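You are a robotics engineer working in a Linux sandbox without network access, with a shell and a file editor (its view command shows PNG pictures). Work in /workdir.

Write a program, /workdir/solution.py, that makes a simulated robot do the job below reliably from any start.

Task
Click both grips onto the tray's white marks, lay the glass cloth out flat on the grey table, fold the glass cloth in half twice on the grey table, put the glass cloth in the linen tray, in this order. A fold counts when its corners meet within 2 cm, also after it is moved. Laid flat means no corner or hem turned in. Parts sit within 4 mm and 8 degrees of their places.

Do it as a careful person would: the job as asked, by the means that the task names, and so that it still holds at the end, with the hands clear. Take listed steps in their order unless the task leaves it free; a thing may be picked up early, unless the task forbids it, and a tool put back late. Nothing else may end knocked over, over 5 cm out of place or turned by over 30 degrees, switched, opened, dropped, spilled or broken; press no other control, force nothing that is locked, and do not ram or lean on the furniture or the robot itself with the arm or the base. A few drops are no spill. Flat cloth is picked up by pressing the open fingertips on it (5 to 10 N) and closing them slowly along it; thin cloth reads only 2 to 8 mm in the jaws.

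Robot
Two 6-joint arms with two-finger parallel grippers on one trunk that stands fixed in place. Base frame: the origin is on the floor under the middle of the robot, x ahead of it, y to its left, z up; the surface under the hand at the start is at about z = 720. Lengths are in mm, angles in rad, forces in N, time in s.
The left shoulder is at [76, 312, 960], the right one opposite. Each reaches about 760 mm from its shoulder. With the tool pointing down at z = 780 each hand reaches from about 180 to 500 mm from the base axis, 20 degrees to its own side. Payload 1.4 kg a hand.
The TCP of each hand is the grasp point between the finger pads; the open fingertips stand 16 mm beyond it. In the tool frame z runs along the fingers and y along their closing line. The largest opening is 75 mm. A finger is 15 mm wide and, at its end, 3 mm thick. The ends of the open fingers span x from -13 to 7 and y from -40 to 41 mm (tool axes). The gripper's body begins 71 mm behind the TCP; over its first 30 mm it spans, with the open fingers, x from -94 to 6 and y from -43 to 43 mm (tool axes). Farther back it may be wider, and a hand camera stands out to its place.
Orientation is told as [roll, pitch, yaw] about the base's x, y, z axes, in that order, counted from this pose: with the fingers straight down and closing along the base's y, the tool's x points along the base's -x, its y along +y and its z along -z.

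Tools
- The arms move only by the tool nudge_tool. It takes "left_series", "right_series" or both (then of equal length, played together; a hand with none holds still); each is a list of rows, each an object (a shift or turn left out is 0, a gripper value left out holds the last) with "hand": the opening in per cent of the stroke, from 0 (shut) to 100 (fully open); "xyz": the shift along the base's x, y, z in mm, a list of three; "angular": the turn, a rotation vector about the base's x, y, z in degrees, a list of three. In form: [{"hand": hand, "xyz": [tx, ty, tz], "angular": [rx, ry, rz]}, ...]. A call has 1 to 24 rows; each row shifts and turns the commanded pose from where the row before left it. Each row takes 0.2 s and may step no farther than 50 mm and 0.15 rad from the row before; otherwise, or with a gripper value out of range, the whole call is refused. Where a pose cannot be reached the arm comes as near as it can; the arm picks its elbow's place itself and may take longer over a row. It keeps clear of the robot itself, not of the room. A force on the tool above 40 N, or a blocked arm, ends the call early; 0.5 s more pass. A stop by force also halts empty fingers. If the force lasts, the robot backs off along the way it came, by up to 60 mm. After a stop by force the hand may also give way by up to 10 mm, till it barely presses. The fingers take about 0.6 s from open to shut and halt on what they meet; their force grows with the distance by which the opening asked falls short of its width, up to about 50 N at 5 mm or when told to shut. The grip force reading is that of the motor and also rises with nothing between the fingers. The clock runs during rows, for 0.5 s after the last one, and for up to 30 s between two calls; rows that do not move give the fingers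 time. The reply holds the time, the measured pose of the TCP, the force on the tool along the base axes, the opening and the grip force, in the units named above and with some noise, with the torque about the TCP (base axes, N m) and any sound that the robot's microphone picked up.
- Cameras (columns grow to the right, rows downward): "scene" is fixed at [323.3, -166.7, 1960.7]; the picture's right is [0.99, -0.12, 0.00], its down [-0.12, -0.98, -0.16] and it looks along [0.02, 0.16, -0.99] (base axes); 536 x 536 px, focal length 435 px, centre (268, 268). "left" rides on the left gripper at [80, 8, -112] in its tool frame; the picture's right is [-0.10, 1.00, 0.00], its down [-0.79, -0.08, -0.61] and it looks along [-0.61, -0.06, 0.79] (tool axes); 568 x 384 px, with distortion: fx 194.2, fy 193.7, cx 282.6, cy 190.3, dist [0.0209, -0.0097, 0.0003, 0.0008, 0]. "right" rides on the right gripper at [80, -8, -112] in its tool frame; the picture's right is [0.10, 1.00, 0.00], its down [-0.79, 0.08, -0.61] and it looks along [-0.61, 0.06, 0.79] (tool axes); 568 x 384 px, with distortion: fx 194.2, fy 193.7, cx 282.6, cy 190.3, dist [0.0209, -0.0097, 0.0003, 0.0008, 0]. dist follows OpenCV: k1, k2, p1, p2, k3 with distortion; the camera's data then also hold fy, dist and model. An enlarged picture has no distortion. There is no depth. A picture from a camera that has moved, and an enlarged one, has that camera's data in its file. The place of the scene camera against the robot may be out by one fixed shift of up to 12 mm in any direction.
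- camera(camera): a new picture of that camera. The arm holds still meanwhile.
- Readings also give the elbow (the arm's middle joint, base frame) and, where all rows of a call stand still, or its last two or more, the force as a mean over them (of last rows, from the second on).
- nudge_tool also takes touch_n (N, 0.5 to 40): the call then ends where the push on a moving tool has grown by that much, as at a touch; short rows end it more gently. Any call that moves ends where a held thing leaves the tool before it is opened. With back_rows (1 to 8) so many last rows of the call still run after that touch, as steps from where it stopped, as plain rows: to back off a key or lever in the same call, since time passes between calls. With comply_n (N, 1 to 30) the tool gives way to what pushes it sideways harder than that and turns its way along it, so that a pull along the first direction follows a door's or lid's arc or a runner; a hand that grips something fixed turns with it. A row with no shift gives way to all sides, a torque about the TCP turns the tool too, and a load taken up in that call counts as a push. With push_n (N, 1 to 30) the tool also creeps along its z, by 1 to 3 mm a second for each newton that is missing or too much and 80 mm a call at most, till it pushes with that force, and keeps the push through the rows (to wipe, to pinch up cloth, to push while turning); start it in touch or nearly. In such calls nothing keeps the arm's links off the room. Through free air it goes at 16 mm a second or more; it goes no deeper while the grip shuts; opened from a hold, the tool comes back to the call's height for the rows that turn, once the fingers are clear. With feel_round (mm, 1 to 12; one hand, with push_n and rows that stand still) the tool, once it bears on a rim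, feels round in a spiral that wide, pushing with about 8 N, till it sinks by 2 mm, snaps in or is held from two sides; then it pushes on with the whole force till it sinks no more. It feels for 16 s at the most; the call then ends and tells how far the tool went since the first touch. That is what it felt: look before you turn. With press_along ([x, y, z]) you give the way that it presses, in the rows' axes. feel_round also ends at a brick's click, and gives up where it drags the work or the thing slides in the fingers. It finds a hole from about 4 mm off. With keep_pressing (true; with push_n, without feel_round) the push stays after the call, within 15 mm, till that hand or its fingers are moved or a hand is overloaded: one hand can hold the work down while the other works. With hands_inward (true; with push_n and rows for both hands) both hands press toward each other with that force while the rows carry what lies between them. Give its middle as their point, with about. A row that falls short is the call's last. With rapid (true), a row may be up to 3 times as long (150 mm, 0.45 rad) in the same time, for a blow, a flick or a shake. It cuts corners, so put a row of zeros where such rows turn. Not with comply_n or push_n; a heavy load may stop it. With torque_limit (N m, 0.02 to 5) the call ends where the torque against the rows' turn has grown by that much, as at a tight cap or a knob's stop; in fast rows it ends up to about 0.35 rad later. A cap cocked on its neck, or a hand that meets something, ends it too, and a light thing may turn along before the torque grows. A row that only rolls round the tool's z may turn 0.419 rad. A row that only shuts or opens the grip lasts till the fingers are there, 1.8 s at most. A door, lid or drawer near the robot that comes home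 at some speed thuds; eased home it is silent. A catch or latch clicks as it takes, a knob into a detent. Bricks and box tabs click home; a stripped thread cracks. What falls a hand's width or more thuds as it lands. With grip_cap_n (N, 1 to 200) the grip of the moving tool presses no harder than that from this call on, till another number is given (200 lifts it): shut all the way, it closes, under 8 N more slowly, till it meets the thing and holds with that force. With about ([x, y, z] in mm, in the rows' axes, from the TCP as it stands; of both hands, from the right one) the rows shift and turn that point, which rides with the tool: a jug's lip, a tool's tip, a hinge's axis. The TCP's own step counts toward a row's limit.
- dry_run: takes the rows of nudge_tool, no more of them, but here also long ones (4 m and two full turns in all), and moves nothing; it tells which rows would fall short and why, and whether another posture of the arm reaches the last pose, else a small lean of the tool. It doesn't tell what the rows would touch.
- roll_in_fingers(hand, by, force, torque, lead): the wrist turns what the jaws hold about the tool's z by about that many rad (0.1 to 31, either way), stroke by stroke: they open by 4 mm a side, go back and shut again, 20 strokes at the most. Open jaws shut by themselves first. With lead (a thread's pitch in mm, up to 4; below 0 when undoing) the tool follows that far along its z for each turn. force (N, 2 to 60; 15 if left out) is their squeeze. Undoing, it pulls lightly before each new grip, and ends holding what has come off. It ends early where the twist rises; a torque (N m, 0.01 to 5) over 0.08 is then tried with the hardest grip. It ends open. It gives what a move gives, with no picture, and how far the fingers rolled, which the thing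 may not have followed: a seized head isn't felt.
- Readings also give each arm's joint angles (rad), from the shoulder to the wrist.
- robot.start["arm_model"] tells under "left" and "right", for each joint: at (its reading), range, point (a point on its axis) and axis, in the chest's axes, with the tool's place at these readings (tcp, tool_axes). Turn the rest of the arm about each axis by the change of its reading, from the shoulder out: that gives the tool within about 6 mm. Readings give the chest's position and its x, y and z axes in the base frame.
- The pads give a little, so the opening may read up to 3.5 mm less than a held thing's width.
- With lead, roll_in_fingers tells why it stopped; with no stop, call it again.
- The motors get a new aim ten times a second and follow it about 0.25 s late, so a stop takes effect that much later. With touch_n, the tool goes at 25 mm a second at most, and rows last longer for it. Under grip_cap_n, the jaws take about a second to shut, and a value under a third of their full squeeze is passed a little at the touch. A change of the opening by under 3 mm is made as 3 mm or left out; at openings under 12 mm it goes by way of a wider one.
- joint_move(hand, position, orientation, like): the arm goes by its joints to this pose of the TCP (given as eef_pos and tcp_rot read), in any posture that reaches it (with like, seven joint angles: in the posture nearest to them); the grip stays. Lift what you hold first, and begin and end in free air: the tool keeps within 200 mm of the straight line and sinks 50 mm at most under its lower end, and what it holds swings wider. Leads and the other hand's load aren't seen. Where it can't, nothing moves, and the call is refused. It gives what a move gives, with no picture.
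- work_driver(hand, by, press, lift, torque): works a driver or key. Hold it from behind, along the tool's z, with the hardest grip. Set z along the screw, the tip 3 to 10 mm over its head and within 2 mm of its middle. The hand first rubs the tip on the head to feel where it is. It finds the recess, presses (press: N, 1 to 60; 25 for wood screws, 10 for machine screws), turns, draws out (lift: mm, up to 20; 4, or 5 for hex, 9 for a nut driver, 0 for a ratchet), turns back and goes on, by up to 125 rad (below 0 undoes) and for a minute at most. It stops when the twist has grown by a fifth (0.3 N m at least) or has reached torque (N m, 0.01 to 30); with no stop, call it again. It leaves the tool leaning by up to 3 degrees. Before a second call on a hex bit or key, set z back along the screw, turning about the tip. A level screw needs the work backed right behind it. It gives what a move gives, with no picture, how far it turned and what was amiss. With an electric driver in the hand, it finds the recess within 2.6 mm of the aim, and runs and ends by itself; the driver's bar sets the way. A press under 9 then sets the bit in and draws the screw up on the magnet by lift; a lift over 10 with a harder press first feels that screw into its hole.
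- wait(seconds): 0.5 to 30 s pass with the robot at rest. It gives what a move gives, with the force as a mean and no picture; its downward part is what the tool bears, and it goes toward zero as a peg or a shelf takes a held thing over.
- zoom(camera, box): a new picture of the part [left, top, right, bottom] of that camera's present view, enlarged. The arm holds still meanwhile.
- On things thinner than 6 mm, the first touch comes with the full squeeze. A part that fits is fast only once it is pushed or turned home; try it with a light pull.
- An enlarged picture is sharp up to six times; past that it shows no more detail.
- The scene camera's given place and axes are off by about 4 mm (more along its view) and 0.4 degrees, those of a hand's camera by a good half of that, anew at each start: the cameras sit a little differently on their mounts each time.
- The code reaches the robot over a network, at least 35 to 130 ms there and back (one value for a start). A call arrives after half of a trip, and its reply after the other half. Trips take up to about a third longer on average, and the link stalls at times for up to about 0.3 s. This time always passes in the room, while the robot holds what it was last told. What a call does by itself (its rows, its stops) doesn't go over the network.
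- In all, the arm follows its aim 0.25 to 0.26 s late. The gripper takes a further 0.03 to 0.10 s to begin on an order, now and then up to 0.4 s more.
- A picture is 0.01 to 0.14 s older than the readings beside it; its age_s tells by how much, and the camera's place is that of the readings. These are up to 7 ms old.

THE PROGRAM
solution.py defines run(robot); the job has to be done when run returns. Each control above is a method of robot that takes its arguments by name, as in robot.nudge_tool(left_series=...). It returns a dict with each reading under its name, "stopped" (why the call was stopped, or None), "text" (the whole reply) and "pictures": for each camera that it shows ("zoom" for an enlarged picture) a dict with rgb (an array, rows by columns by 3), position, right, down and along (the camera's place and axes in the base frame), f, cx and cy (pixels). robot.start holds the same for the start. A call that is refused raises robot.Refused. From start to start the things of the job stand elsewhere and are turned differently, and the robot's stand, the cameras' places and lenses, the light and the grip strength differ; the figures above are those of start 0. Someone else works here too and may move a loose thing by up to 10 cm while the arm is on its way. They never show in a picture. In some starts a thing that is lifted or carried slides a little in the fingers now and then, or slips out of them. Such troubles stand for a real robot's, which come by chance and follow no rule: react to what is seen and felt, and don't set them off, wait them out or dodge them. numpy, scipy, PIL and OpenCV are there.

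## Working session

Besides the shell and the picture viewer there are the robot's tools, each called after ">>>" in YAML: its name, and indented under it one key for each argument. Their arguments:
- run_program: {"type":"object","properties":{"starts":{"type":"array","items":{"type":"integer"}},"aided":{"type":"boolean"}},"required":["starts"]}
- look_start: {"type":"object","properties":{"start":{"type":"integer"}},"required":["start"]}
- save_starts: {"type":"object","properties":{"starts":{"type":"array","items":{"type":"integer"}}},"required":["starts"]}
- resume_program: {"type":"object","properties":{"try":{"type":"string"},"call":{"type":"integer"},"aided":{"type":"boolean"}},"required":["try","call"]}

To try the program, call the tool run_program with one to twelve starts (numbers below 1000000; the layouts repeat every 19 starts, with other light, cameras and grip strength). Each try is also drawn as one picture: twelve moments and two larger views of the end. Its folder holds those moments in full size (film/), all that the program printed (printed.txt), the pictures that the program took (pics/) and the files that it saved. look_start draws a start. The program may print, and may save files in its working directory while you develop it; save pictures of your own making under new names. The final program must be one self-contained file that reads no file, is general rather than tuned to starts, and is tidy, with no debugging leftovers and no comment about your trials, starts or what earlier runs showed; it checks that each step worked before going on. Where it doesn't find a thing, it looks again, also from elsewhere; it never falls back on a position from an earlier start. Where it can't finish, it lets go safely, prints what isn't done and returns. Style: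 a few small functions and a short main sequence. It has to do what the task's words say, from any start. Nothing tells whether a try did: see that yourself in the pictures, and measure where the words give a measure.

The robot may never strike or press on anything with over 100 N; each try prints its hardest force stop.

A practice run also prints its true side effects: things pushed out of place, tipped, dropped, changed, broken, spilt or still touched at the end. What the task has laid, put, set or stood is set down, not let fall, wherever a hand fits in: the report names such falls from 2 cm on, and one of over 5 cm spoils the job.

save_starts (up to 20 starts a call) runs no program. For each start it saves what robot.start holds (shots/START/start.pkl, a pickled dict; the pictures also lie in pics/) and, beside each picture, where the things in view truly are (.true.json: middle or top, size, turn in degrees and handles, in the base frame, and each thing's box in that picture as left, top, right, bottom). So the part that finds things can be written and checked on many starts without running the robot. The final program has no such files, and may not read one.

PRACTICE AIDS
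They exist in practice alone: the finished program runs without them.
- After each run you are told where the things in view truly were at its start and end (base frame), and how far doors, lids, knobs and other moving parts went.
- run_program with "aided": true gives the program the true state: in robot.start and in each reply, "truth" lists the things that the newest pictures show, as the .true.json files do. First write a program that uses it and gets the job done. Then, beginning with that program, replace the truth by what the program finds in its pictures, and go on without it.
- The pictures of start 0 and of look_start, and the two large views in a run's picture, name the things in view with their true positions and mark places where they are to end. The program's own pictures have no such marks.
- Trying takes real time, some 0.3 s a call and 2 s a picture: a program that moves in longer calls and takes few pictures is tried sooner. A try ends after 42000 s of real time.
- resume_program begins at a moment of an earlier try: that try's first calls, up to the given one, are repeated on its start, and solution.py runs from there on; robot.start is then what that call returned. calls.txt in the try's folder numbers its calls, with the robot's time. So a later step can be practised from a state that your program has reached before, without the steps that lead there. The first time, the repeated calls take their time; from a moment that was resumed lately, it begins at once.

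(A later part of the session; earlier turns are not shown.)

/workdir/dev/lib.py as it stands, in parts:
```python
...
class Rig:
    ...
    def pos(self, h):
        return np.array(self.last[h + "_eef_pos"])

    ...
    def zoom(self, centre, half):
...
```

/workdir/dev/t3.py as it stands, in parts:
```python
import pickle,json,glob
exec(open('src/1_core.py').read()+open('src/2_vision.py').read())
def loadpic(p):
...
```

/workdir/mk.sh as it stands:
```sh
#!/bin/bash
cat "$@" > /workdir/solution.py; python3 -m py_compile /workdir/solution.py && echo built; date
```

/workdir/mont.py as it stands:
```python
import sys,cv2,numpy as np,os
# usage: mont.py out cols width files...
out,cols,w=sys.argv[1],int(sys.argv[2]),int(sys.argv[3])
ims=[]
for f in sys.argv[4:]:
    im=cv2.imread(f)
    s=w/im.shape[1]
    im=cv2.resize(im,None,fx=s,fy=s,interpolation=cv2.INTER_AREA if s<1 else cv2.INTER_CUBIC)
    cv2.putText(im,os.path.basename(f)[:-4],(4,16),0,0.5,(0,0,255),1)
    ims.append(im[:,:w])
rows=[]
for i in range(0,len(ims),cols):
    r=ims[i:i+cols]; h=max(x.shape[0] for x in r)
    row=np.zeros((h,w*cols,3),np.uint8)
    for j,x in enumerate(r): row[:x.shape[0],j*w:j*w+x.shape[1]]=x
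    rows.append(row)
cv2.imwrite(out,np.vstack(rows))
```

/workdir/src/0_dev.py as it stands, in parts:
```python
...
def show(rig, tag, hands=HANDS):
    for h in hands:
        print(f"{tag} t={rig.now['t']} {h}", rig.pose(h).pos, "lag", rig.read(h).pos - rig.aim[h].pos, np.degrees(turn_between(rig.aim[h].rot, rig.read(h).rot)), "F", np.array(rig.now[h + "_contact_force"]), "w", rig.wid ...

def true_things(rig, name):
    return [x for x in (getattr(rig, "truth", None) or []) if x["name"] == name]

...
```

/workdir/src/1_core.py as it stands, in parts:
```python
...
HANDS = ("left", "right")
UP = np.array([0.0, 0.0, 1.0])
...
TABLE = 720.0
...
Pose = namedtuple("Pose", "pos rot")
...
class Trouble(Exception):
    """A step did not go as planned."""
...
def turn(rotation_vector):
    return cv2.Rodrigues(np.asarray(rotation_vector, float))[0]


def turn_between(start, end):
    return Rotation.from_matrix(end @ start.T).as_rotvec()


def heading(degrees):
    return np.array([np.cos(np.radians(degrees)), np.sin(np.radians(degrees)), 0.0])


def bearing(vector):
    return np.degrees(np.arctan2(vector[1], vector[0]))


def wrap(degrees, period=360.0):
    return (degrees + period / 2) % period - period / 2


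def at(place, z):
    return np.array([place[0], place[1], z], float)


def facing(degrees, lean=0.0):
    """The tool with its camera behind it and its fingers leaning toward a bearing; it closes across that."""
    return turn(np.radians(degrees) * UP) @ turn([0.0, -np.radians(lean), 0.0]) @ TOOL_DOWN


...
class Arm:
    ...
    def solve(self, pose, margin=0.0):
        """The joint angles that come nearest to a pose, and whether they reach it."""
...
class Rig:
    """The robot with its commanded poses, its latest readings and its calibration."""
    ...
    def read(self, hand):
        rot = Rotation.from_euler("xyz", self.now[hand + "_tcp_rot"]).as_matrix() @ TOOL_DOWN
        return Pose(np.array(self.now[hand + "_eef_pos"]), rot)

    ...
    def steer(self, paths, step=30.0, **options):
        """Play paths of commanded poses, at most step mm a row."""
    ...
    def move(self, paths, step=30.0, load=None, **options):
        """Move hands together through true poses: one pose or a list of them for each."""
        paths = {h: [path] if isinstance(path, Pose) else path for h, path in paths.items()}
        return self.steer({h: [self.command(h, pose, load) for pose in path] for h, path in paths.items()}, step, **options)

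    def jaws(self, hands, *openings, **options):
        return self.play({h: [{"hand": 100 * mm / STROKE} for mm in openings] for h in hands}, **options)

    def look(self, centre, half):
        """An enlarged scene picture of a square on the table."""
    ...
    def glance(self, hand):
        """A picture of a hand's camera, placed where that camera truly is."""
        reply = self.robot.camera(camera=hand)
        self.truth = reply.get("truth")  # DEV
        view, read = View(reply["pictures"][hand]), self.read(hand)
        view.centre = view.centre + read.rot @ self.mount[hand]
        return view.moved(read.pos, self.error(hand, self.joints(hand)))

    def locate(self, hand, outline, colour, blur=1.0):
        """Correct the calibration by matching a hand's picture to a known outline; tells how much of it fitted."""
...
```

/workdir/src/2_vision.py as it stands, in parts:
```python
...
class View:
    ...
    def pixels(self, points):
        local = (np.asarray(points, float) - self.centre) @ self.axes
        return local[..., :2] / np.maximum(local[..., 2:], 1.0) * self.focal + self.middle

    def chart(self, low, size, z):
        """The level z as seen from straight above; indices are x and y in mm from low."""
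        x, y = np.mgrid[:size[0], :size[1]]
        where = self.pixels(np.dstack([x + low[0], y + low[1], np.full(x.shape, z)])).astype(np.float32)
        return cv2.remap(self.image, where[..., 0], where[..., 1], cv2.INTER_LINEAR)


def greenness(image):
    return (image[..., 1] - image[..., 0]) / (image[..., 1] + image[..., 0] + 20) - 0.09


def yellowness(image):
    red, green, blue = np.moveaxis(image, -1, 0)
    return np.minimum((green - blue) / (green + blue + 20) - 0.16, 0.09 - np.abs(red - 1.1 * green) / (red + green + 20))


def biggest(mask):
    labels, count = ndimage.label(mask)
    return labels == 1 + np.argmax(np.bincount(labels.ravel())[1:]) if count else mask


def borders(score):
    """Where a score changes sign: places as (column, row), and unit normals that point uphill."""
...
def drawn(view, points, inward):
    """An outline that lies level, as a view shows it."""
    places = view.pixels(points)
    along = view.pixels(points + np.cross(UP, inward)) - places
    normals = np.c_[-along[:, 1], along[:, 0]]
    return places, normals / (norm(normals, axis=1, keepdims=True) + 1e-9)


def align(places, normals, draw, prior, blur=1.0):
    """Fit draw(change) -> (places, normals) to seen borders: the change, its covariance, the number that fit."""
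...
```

View /workdir/start0/pics/000_scene.png

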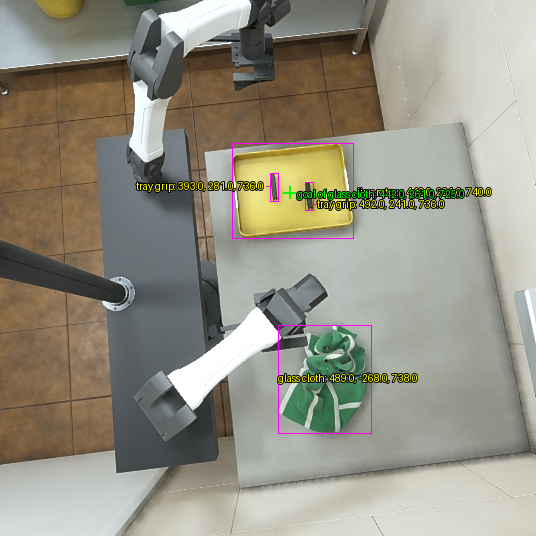

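```bash
cd /workdir && ls runs/006_start0/pics | head -60; cat dev/e3.py; python3 mont.py m.png 3 560 $(ls runs/006_start0/pics/*left*.png | head -9)
```

```text
000_left.json
000_left.png
000_right.json
000_right.png
000_scene.json
000_scene.png
003_left.json
003_left.png
007_left.json
007_left.png
010_left.json
010_left.png
014_left.json
014_left.png
018_left.json
018_left.png
022_left.json
022_left.png
026_left.json
026_left.png
029_left.json
029_left.png
033_left.json
033_left.png
037_left.json
037_left.png
040_left.json
040_left.png
044_left.json
044_left.png
048_left.json
048_left.png
051_left.json
051_left.png
055_left.json
055_left.png
058_left.json
058_left.png
062_left.json
062_left.png
065_left.json
065_left.png
069_left.json
069_left.png
072_left.json
072_left.png
076_left.json
076_left.png
079_left.json
079_left.png
084_right.json
084_right.png
088_right.json
088_right.png
091_right.json
091_right.png
095_right.json
095_right.png
098_right.json
098_right.png
import pickle
def run(robot):
    g = Rig(robot)
    tray = np.array([x for x in robot.start["truth"] if x["name"] == "linen tray"][0]["centre"])
    rng = np.random.default_rng(1)
    data = []
    def shot(h):
        g.nudge({h: [{}] * 2})
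        pic = robot.camera(camera=h)["pictures"][h]
        data.append(dict(h=h, pic=pic, q=g.last[h + "_joint angles"], pos=g.pos(h), rot=g.rot(h), aim=g.aim[h], F=g.force(h)))
    for h, park in (("left", [300, 520, 950]), ("right", [280, -300, 950])):
        n = 0
        while n < 22:
            if h == "left":
                p = np.array([rng.uniform(250, 620), rng.uniform(50, 450), rng.uniform(830, 950)])
                R = attitude(rng.uniform(-100, 100), rng.uniform(0, 45), rng.uniform(-60, 30))
            else:
                p = np.array([rng.uniform(250, 620), rng.uniform(-150, 150), rng.uniform(800, 950)])
                R = attitude(rng.uniform(-30, 110), rng.uniform(0, 45), rng.uniform(0, 70))
            if g.arm[h].solve(p, R) is None: continue
            cam = p + R @ [80, 0, -112]
            if cam[2] < 830 or cam[0] < 200: continue
            cs = tray + np.array([[165, 125, 20], [165, -125, 20], [-165, 125, 20], [-165, -125, 20]])
            d = (cs - cam) @ R
            z = d @ [-0.61, 0, 0.79]; u = d[:, 1] / z * 194; v = d @ [-0.79, 0, -0.61] / z * 194
            if ((z > 0) & (abs(u) < 275) & (v > -185) & (v < 60)).sum() < 3: continue
            g.go(h, p, R, step=45); shot(h); n += 1
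        g.go(h, park, attitude(0), step=45)
    pickle.dump(dict(data=data, start={k: v for k, v in robot.start.items()}), open("calib.pkl", "wb"))
    for h, s in (("left", 1), ("right", -1)):
        g.grip(h, 26)
        for (x, y, yaw, lean) in ((300, 0, -50, 0), (300, 0, -50, 30), (450, 30, -40, 15), (450, 30, -40, 45), (600, 0, -30, 45)):
            R = attitude(s * yaw, lean, s * yaw)
            g.go(h, [x, y, 800], R, step=45)
            g.go(h, [x, y, 755], R)
            g.go(h, [x, y, 712], R, step=8); g.show(f"touch lean {lean}", [h]); print(g.last[h + "_joint angles"])
            g.go(h, [x, y, 800], R)
        g.go(h, [300, s * 350, 900], attitude(0), step=45)
```

View /workdir/m.png

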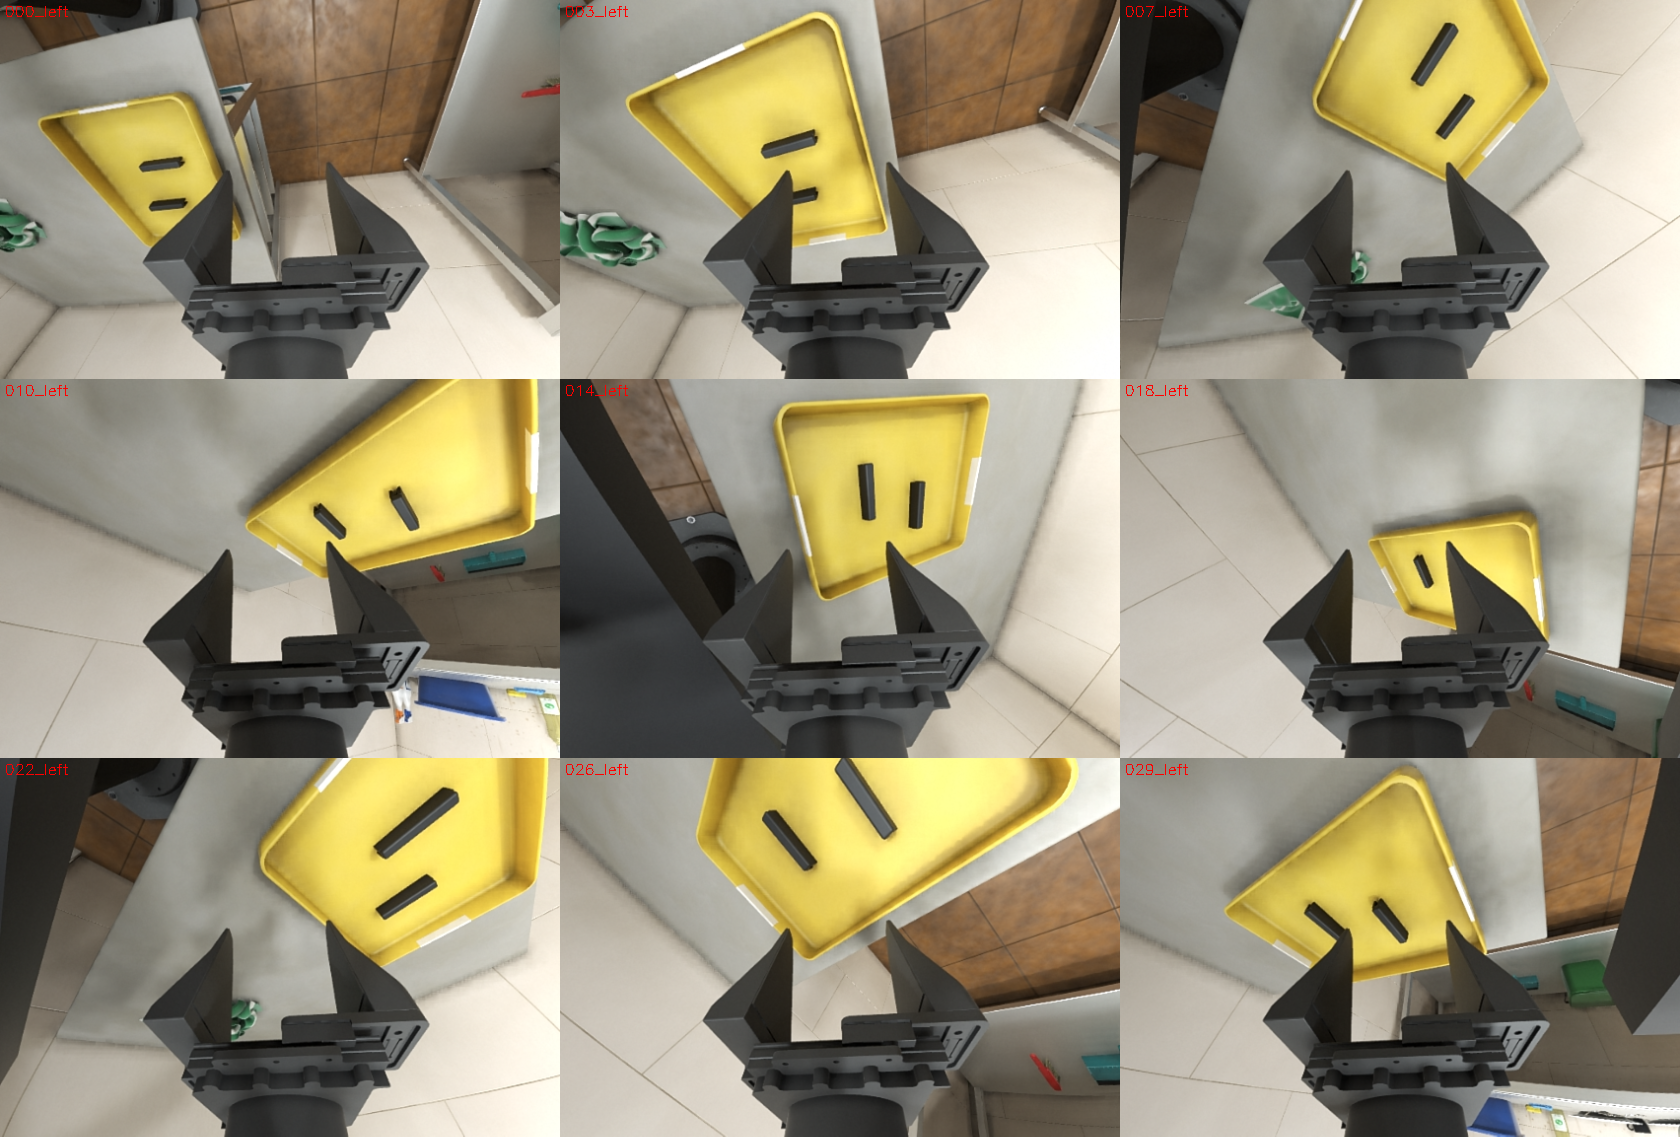

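```bash
cd /workdir && python3 - <<'EOF'
import re
s=open('src/2_vision.py').read()
s=s.replace('''    def chart(self, low, size, z):
        """The level z as seen from straight above; indices are x and y in mm from low."""
        x, y = np.mgrid[:size[0], :size[1]]
        where = self.pixels(np.dstack([x + low[0], y + low[1], np.full(x.shape, z)])).astype(np.float32)
        return cv2.remap(self.image, where[..., 0], where[..., 1], cv2.INTER_LINEAR)
''','''    def colours(self, points):
        """What the picture shows at a two-dimensional array of points."""
        where = self.pixels(points).astype(np.float32)
        return cv2.remap(self.image, where[..., 0], where[..., 1], cv2.INTER_LINEAR)
''')
s=s.replace('''def greenness(image):''','''def grid(centre, half, degrees=0.0, step=1.0):
    """Level points round a centre, out to half[0] along a bearing and half[1] across it."""
    along, across = (np.arange(-reach, reach + step / 2, step) for reach in np.broadcast_to(half, 2))
    return centre + along[:, None, None] * heading(degrees) + across[None, :, None] * heading(degrees + 90)


def greenness(image):''')
open('src/2_vision.py','w').write(s)
EOF
cat > src/3_tray.py <<'EOF'


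# ---------------------------------------------------------------- the tray and its grips

FLOOR, RIM = TABLE + 5, TABLE + 40
GRIP_LENGTH, GRIP_WIDTH, GRIP_HEIGHT = 80.0, 14.0, 22.0
PARKED = {"left": Pose(np.array([170.0, 520.0, 960.0]), facing(30)), "right": Pose(np.array([130.0, -80.0, 1010.0]), facing(75, 25))}


class Tray(namedtuple("Tray", "centre yaw")):
    HALF = np.array([165.0, 125.0])

    def point(self, along, across, z):
        return at(self.centre, z) + along * heading(self.yaw) + across * heading(self.yaw + 90)

    def mark(self, side):
        return self.point(side * (self.HALF[0] - 2), 0, RIM)

    def outline(self, view):
        """The silhouette with inward normals: the rim where a wall is seen from within, else the wall's foot."""
        radius, points, inward = 20.0, [], []
        for quarter, signs in enumerate(((1, 1), (-1, 1), (-1, -1), (1, -1))):
            hub, start = self.point(*(self.HALF - radius) * signs, 0), self.yaw + 90 * quarter
            bend = [(heading(start + angle), 0.0) for angle in range(0, 90, 6)]
            side = [(heading(start + 90), run) for run in np.arange(0, 2 * (self.HALF[quarter % 2] - radius), 2.0)]
            points += [hub + radius * out + run * heading(start + 180) for out, run in bend + side]
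            inward += [-out for out, _ in bend + side]
        points, inward = np.array(points), np.array(inward)
        points[:, 2] = np.where(((view.centre - points) * inward).sum(1) > 0, RIM - 1, TABLE + 2)
        return points, inward


def park(rig, hands=HANDS):
    """Take hands up and out of the scene camera's way."""
    poses = {h: rig.pose(h) for h in hands}
    rig.move({h: [Pose(at(p.pos, max(p.pos[2], 850)), p.rot), PARKED[h]] for h, p in poses.items()}, step=48)


def find_tray(rig):
    points = grid(at((450, 250), RIM), 400, step=4)
    yellow = biggest(ndimage.binary_opening(yellowness(rig.look(points[100, 100], 400).colours(points)) > 0, iterations=2))
    if yellow.sum() * 16 < 2 * Tray.HALF.prod():
        raise Trouble("the tray is not in sight")
    centre, size, angle = cv2.minAreaRect(points[yellow][:, :2].astype(np.float32))
    rough = np.r_[centre, wrap(angle + 90 * (size[0] < size[1]), 180)]
    view = rig.look(centre, 210)
    tray = lambda change: Tray(rough[:2] + change[:2], rough[2] + change[2])
    change, _, fitted = align(*borders(yellowness(view.image)), lambda c: drawn(view, *tray(c).outline(view)), np.diag([15.0, 15.0, 5.0]) ** 2)
    print("   tray", tray(change).centre, round(tray(change).yaw, 2), fitted, [(t["centre"], t["yaw"] + 90) for t in true_things(rig, "linen tray") if "centre" in t])  # DEV
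    return tray(change)


def darkness(image):
    light = image[..., :2].mean(-1)
    return 0.5 - light / np.percentile(light, 70)


def find_grips(view, centre, half):
    """The middles and bearings of dark bars of a grip's size."""
    points = grid(centre, half, step=0.5)
    labels, count = ndimage.label(ndimage.binary_opening(darkness(view.colours(points)) > 0, iterations=3))
    found = []
    for label in range(1, count + 1):
        blob = points[labels == label]
        spreads, axes = np.linalg.eigh(np.cov(blob[:, :2].T))
        width, length = np.sqrt(12 * np.abs(spreads))
        print("      blob", blob.mean(0), round(width, 1), round(length, 1), round(bearing(axes[:, 1]), 1))  # DEV
        if 10 < width < 32 and 70 < length < 105:
            found.append((blob.mean(0), bearing(axes[:, 1])))
    return found
EOF
cat > dev/g1.py <<'EOF'

def truth(rig):
    rig.robot.camera(camera="scene")
    t = rig.robot.camera(camera="scene").get("truth")
    for x in t or []:
        if x["name"] in ("tray grip", "linen tray") and "centre" in x: print("   TRUE", {k: v for k, v in x.items() if k not in ("box", "size")})

def settle(rig, hand, goal, n=4):
    for _ in range(n):
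        pose, aim = rig.pose(hand), rig.aim[hand]
        miss, spin = goal.pos - pose.pos, turn_between(pose.rot, goal.rot)
        q = rig.arms[hand].solve(aim)[0] - rig.arms[hand].solve(rig.read(hand))[0]
        print("   miss", miss, np.degrees(spin), "joint lag", np.round(np.degrees(q), 2).tolist())
        rig.steer({hand: [Pose(aim.pos + miss, turn(spin) @ aim.rot)]})

def run(robot):
    rig = Rig(robot); h = "left"
    park(rig)
    tray = find_tray(rig)
    grips = find_grips(rig.look(tray.centre, 210), at(tray.centre, FLOOR + 11), 150)
    centre, b = min(grips, key=lambda g: g[0][0])
    b = wrap(b + 90, 180) - 90
    R = facing(b)
    rig.move({h: Pose(at(centre, 880), R)}, step=48)
    rig.locate(h, tray.outline, yellowness)
    rig.move({h: Pose(at(centre, 810), R)})
    rig.locate(h, tray.outline, yellowness)
    got = find_grips(rig.glance(h), centre, (30, 60))
    centre = got[0][0]
    rig.jaws([h], 36)
    goal = Pose(at(centre, FLOOR + 20), R)
    rig.move({h: Pose(goal.pos + 30 * UP, R)})
    settle(rig, h, Pose(goal.pos + 30 * UP, R))
    rig.locate(h, tray.outline, yellowness)
    rig.move({h: goal}, step=10); show(rig, "at grip", [h])
    rig.jaws([h], 0); show(rig, "closed", [h])
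    robot.zoom(camera=h, box=[200, 60, 380, 300])
    rig.move({h: Pose(goal.pos + 55 * UP, R)}); show(rig, "lifted", [h])
    truth(rig)
    R = facing(tray.yaw - 90)
    over = lambda z: Pose(tray.mark(-1) + (20 + z) * UP, R)
    rig.move({h: over(20)})
    rig.locate(h, tray.outline, yellowness)
    rig.move({h: over(6)}); settle(rig, h, over(6))
    rig.locate(h, tray.outline, yellowness)
    settle(rig, h, over(6))
    robot.zoom(camera=h, box=[200, 20, 380, 260])
    truth(rig)
    for k in range(12):
        aim = rig.aim[h]
        rig.steer({h: [Pose(aim.pos - 4 * UP, aim.rot)]}); show(rig, f"down {k}", [h])
        if k % 3 == 2: robot.zoom(camera=h, box=[200, 20, 380, 260])
    truth(rig)
    rig.move({h: Pose(rig.pose(h).pos, R)})
    rig.jaws([h], 36)
    rig.move({h: over(40)})
    robot.zoom(camera=h, box=[200, 20, 380, 260])
    park(rig, [h]); rig.look(tray.centre, 210)
    truth(rig)
EOF
./mk.sh src/1_core.py src/0_dev.py src/2_vision.py src/3_tray.py dev/g1.py
```

```text
built
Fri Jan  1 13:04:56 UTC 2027
```

>>> run_program:
  starts: [0]
  aided: true

```text
start 0: the program ran to its end; ended at 47 s after 63 calls; force stops 1, the hardest at 41 N; side effects: none; picture: runs/013_start0/film.png
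truly, at the start (base frame, mm): linen tray middle [442.0, 261.0, 740.0], turned -90.0 degrees; tray grip middle [393.0, 281.0, 736.0], turned -90.0 degrees; tray grip middle [492.0, 241.0, 736.0], turned -90.0 degrees; glass cloth middle [489.0, -268.0, 738.0], its own corners [[434.0, -154.0, 721.0], [576.0, -178.0, 721.0], [482.0, -300.0, 743.0], [325.0, -360.0, 722.0]], 30% lying open; grey table top [597.0, -61.0, 720.0], turned -90.0 degrees; linen tray top [442.0, 261.0, 725.0], turned 0.0 degrees
truly, at the end (base frame, mm): linen tray middle [443.0, 261.0, 740.0], turned -90.0 degrees; tray grip middle [280.0, 263.0, 759.0], turned -91.0 degrees; tray grip middle [492.0, 241.0, 736.0], turned -90.0 degrees; glass cloth middle [489.0, -268.0, 738.0], its own corners [[434.0, -154.0, 721.0], [576.0, -178.0, 721.0], [482.0, -300.0, 743.0], [325.0, -360.0, 722.0]], 30% lying open; grey table top [597.0, -61.0, 720.0], turned -90.0 degrees; linen tray top [443.0, 261.0, 725.0], turned 0.0 degrees
36.0], 'yaw': -90.0, 'tilt': 0, 'foot_top_z': [725.0, 747.0]}
down 0 t=29.5 left [281.9 257.5 782.8] lag [-0.  -1.3  1.3] [-0.2  0.  -0.1] F [-1.1  0.   1.8] w 13.1
down 1 t=30.4 left [281.1 257.9 778.4] lag [-0.8 -0.9  0.9] [-0.2  0.2 -0.1] F [-2.2  0.   2.6] w 13.1
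down 2 t=31.2 left [281.1 257.2 774.4] lag [-0.8 -1.6  0.9] [-0.2  0.2 -0.1] F [-0.5  1.1  1.4] w 13.1
down 3 t=32.1 left [281.2 256.8 772.4] lag [-0.7 -2.   2.9] [-0.2  0.2 -0.1] F [-1.3 -0.1  5.2] w 13.1
down 4 t=33.0 left [281.3 257.3 771.9] lag [-0.6 -1.6  6.4] [-0.1  0.2 -0.1] F [-2.8  0.4 11.6] w 13.1
   note: 33.8 ['heard: snap']
down 5 t=33.8 left [280.9 257.  770.5] lag [-1.  -1.9  9. ] [-0.1  0.3 -0.1] F [-3.2  1.7 16.2] w 13.1
down 6 t=34.7 left [281.2 257.6 770.1] lag [-0.7 -1.3 12.6] [ 0.   0.2 -0.1] F [-4.7  1.1 19. ] w 13.1
down 7 t=35.6 left [281.3 257.9 769.7] lag [-0.6 -1.  16.2] [ 0.3  0.3 -0.1] F [-5.3 -0.4 24.3] w 13.1
down 8 t=36.4 left [280.  258.2 768.1] lag [-1.9 -0.7 18.5] [ 0.7  0.7 -0.1] F [-5.9 -1.4 29.1] w 13.1
down 9 t=37.3 left [279.6 258.5 767.3] lag [-2.3 -0.4 21.7] [ 1.   0.9 -0.1] F [-6.  -1.8 30.9] w 13.1
   note: 38.5 ['stops so far: 1, the hardest at 41 N', 'stopped in row 1 (left hand): the force on the tool passed its limit at 41 N (the readings are from after the stop); the commanded pose is now the mea']
down 10 t=38.5 left [281.  257.5 771.2] lag [0. 0. 0.] [0. 0. 0.] F [0.1 0.3 5.4] w 13.1
   note: 39.3 ['stops so far: 1, the hardest at 41 N']
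down 11 t=39.3 left [281.2 257.6 770.7] lag [0.2 0.1 3.5] [0. 0. 0.] F [-2.9 -1.1 13.5] w 13.1
   TRUE {'name': 'linen tray', 'centre': [443.0, 261.0, 740.0], 'yaw': -90.0, 'tilt': 0, 'foot_top_z': [720.0, 760.0]}
   TRUE {'name': 'tray grip', 'centre': [280.0, 263.0, 759.0], 'yaw': -91.0, 'tilt': 0, 'foot_top_z': [748.0, 770.0]}
   TRUE {'name': 'tray grip', 'centre': [492.0, 241.0, 736.0], 'yaw': -90.0, 'tilt': 0, 'foot_top_z': [725.0, 747.0]}
   note: 40.5 ['stops so far: 1, the hardest at 41 N']
   note: 41.5 ['stops so far: 1, the hardest at 41 N']
   note: 42.5 ['stops so far: 1, the hardest at 41 N']
   note: 46.5 ['stops so far: 1, the hardest at 41 N']
   TRUE {'name': 'linen tray', 'centre': [443.0, 261.0, 740.0], 'yaw': -90.0, 'tilt': 0, 'foot_top_z': [720.0, 760.0]}
   TRUE {'name': 'tray grip', 'centre': [280.0, 263.0, 759.0], 'yaw': -91.0, 'tilt': 0, 'foot_top_z': [748.0, 770.0]}
   TRUE {'name': 'tray grip', 'centre': [492.0, 241.0, 736.0], 'yaw': -90.0, 'tilt': 0, 'foot_top_z': [725.0, 747.0]}
```

```bash
cd /workdir && head -60 runs/013_start0/printed.txt | cut -c1-220; ls runs/013_start0 runs/013_start0/pics; python3 mont.py m.png 4 420 $(ls runs/013_start0/pics/*zoom*.png) runs/013_start0/d00[135]*.png
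```

```text
   tray [442.9 257.4] -0.19 625 [([442.0, 261.0, 740.0], 0.0)]
      blob [303.3 373.4 736. ] 7.0 23.6 176.4
      blob [445.6 125.5 736. ] 6.3 300.3 179.6
      blob [341.9 393.  736. ] 5.9 50.8 -178.2
      blob [393.1 274.3 736. ] 14.6 83.7 89.6
      blob [492.2 233.7 736. ] 15.6 83.1 89.5
   locate#1 left chg [ 1.   0.7 -1.9] [ 0.3  0.7 -3. ] err [ 1.   0.7 -1.9] [ 0.3  0.7 -3. ] sd [3.3 0.7 1.5] [0.3 0.9 0.2] fit 335 / 2438
   locate#2 left chg [1.  0.4 0. ] [ 0.1  0.2 -0. ] err [ 1.5  1.3 -1.8] [ 0.4  0.8 -3. ] sd [2.7 0.7 1.4] [0.3 0.8 0.3] fit 227 / 1723
      blob [393.6 277.5 736. ] 19.2 80.5 89.4
   miss [-0.   1.8 -2.3] [-0.   0.3 -0.1] joint lag [-0.32, 0.43, -0.02, -0.17, -0.03, -0.47]
   miss [-0.1 -0.3  0.5] [0.  0.1 0.3] joint lag [-0.28, 0.43, -0.2, 0.08, -0.04, -0.11]
   miss [1.4 0.1 0.7] [-0.1 -0.3 -0. ] joint lag [-0.36, 0.3, -0.2, -0.12, -0.07, -0.22]
   miss [ 0.2 -0.   1.4] [-0.1  0.1  0. ] joint lag [-0.42, 0.14, -0.4, 0.28, -0.21, -0.26]
   locate#3 left chg [ 0.5 -1.1 -0.3] [-0.2  0.1 -0.1] err [ 1.8  0.2 -2. ] [ 0.2  1.  -3.1] sd [2.4 0.6 1.2] [0.3 0.7 0.3] fit 258 / 1434
at grip t=16.3 left [392.9 276.9 746.9] lag [-0.6 -0.7  1.9] [-0.2 -0.3 -0.2] F [-0.8  0.   2. ] w 36.1
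closed t=17.4 left [392.3 276.5 746.4] lag [-1.2 -1.1  1.4] [-0.3 -0.1  0. ] F [-0.2  0.6  0.9] w 13.1
lifted t=18.5 left [390.7 276.7 798.5] lag [-2.8 -0.9 -1.5] [-0.2  0.3  0. ] F [-0.3  0.4 -2.6] w 13.1
   TRUE {'name': 'linen tray', 'centre': [442.0, 261.0, 740.0], 'yaw': -90.0, 'tilt': 0, 'foot_top_z': [720.0, 760.0]}
   TRUE {'name': 'tray grip', 'centre': [392.0, 282.0, 787.0], 'yaw': -91.0, 'tilt': 1, 'foot_top_z': [776.0, 798.0]}
   TRUE {'name': 'tray grip', 'centre': [492.0, 241.0, 736.0], 'yaw': -90.0, 'tilt': 0, 'foot_top_z': [725.0, 747.0]}
   locate#4 left chg [3.1 1.2 1. ] [ 0.3  0.5 -0. ] err [ 5.1  2.4 -0.3] [ 0.6  1.4 -3.1] sd [0.5 1.3 1.4] [0.4 0.5 0.5] fit 277 / 1592
   miss [ 0.6  2.  -1. ] [0.1 0.  0.2] joint lag [-0.45, 0.31, 0.04, -0.26, 0.2, -0.25]
   miss [1.8 0.4 0. ] [-0.2 -0.1  0. ] joint lag [-0.81, 0.45, -0.2, -0.31, 0.07, -0.57]
   miss [-0.1 -1.4  0.6] [-0.2 -0.1 -0.1] joint lag [-0.53, 0.26, -0.22, -0.25, -0.04, -0.42]
   miss [ 0.1 -0.1  0.2] [-0.2 -0.1 -0.1] joint lag [-0.59, 0.1, -0.13, -0.32, -0.16, -0.55]
   locate#5 left chg [ 0.1 -0.4 -0.1] [-0.1 -0.1 -0. ] err [ 5.1  2.  -0.4] [ 0.5  1.3 -3.2] sd [0.5 1.3 1.3] [0.4 0.4 0.4] fit 273 / 1706
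   miss [-0.6  0.   1. ] [ 0.4  0.2 -0.1] joint lag [-0.3, -0.0, -0.27, 0.11, 0.03, -0.34]
   miss [ 0.6  0.3 -0.1] [ 0.3 -0.1  0.1] joint lag [-0.23, 0.17, -0.41, 0.12, 0.31, -0.21]
   miss [-0.3 -0.  -0.7] [-0.  -0.   0.1] joint lag [-0.22, 0.27, -0.3, -0.1, 0.3, -0.14]
   miss [-0.3 -0.1 -0.6] [-0.  -0.   0.1] joint lag [-0.2, 0.35, -0.2, -0.29, 0.29, -0.04]
   TRUE {'name': 'linen tray', 'centre': [442.0, 261.0, 740.0], 'yaw': -90.0, 'tilt': 0, 'foot_top_z': [720.0, 760.0]}
   TRUE {'name': 'tray grip', 'centre': [278.0, 264.0, 773.0], 'yaw': -91.0, 'tilt': 0, 'foot_top_z': [762.0, 784.0]}
   TRUE {'name': 'tray grip', 'centre': [492.0, 241.0, 736.0], 'yaw': -90.0, 'tilt': 0, 'foot_top_z': [725.0, 747.0]}
down 0 t=29.5 left [281.9 257.5 782.8] lag [-0.  -1.3  1.3] [-0.2  0.  -0.1] F [-1.1  0.   1.8] w 13.1
down 1 t=30.4 left [281.1 257.9 778.4] lag [-0.8 -0.9  0.9] [-0.2  0.2 -0.1] F [-2.2  0.   2.6] w 13.1
down 2 t=31.2 left [281.1 257.2 774.4] lag [-0.8 -1.6  0.9] [-0.2  0.2 -0.1] F [-0.5  1.1  1.4] w 13.1
down 3 t=32.1 left [281.2 256.8 772.4] lag [-0.7 -2.   2.9] [-0.2  0.2 -0.1] F [-1.3 -0.1  5.2] w 13.1
down 4 t=33.0 left [281.3 257.3 771.9] lag [-0.6 -1.6  6.4] [-0.1  0.2 -0.1] F [-2.8  0.4 11.6] w 13.1
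   note: 33.8 ['heard: snap']
down 5 t=33.8 left [280.9 257.  770.5] lag [-1.  -1.9  9. ] [-0.1  0.3 -0.1] F [-3.2  1.7 16.2] w 13.1
down 6 t=34.7 left [281.2 257.6 770.1] lag [-0.7 -1.3 12.6] [ 0.   0.2 -0.1] F [-4.7  1.1 19. ] w 13.1
down 7 t=35.6 left [281.3 257.9 769.7] lag [-0.6 -1.  16.2] [ 0.3  0.3 -0.1] F [-5.3 -0.4 24.3] w 13.1
down 8 t=36.4 left [280.  258.2 768.1] lag [-1.9 -0.7 18.5] [ 0.7  0.7 -0.1] F [-5.9 -1.4 29.1] w 13.1
down 9 t=37.3 left [279.6 258.5 767.3] lag [-2.3 -0.4 21.7] [ 1.   0.9 -0.1] F [-6.  -1.8 30.9] w 13.1
   note: 38.5 ['stops so far: 1, the hardest at 41 N', 'stopped in row 1 (left hand): the force on the tool passed its limit at 41 N (the readings are from after the stop); the commanded pose is now the mea']
down 10 t=38.5 left [281.  257.5 771.2] lag [0. 0. 0.] [0. 0. 0.] F [0.1 0.3 5.4] w 13.1
   note: 39.3 ['stops so far: 1, the hardest at 41 N']
down 11 t=39.3 left [281.2 257.6 770.7] lag [0.2 0.1 3.5] [0. 0. 0.] F [-2.9 -1.1 13.5] w 13.1
   TRUE {'name': 'linen tray', 'centre': [443.0, 261.0, 740.0], 'yaw': -90.0, 'tilt': 0, 'foot_top_z': [720.0, 760.0]}
   TRUE {'name': 'tray grip', 'centre': [280.0, 263.0, 759.0], 'yaw': -91.0, 'tilt': 0, 'foot_top_z': [748.0, 770.0]}
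   TRUE {'name': 'tray grip', 'centre': [492.0, 241.0, 736.0], 'yaw': -90.0, 'tilt': 0, 'foot_top_z': [725.0, 747.0]}
   note: 40.5 ['stops so far: 1, the hardest at 41 N']
   note: 41.5 ['stops so far: 1, the hardest at 41 N']
   note: 42.5 ['stops so far: 1, the hardest at 41 N']
   note: 46.5 ['stops so far: 1, the hardest at 41 N']
   TRUE {'name': 'linen tray', 'centre': [443.0, 261.0, 740.0], 'yaw': -90.0, 'tilt': 0, 'foot_top_z': [720.0, 760.0]}
   TRUE {'name': 'tray grip', 'centre': [280.0, 263.0, 759.0], 'yaw': -91.0, 'tilt': 0, 'foot_top_z': [748.0, 770.0]}
   TRUE {'name': 'tray grip', 'centre': [492.0, 241.0, 736.0], 'yaw': -90.0, 'tilt': 0, 'foot_top_z': [725.0, 747.0]}
runs/013_start0:
calls.txt
d001_loc_left.png
d002_loc_left.png
d003_loc_left.png
d004_loc_left.png
d005_loc_left.png
film
film.png
pics
printed.txt
solution.py

runs/013_start0/pics:
000_left.json
000_left.png
000_right.json
000_right.png
000_scene.json
000_scene.png
002_zoom.json
002_zoom.png
003_zoom.json
003_zoom.png
004_zoom.json
004_zoom.png
007_left.json
007_left.png
009_left.json
009_left.png
010_left.json
010_left.png
018_left.json
018_left.png
021_zoom.json
021_zoom.png
024_scene.json
024_scene.png
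025_scene.json
025_scene.png
027_left.json
027_left.png
034_left.json
034_left.png
039_zoom.json
039_zoom.png
040_scene.json
040_scene.png
041_scene.json
041_scene.png
045_zoom.json
045_zoom.png
050_zoom.json
050_zoom.png
054_zoom.json
054_zoom.png
059_zoom.json
059_zoom.png
060_scene.json
060_scene.png
061_scene.json
061_scene.png
065_zoom.json
065_zoom.png
068_zoom.json
068_zoom.png
069_scene.json
069_scene.png
070_scene.json
070_scene.png
```

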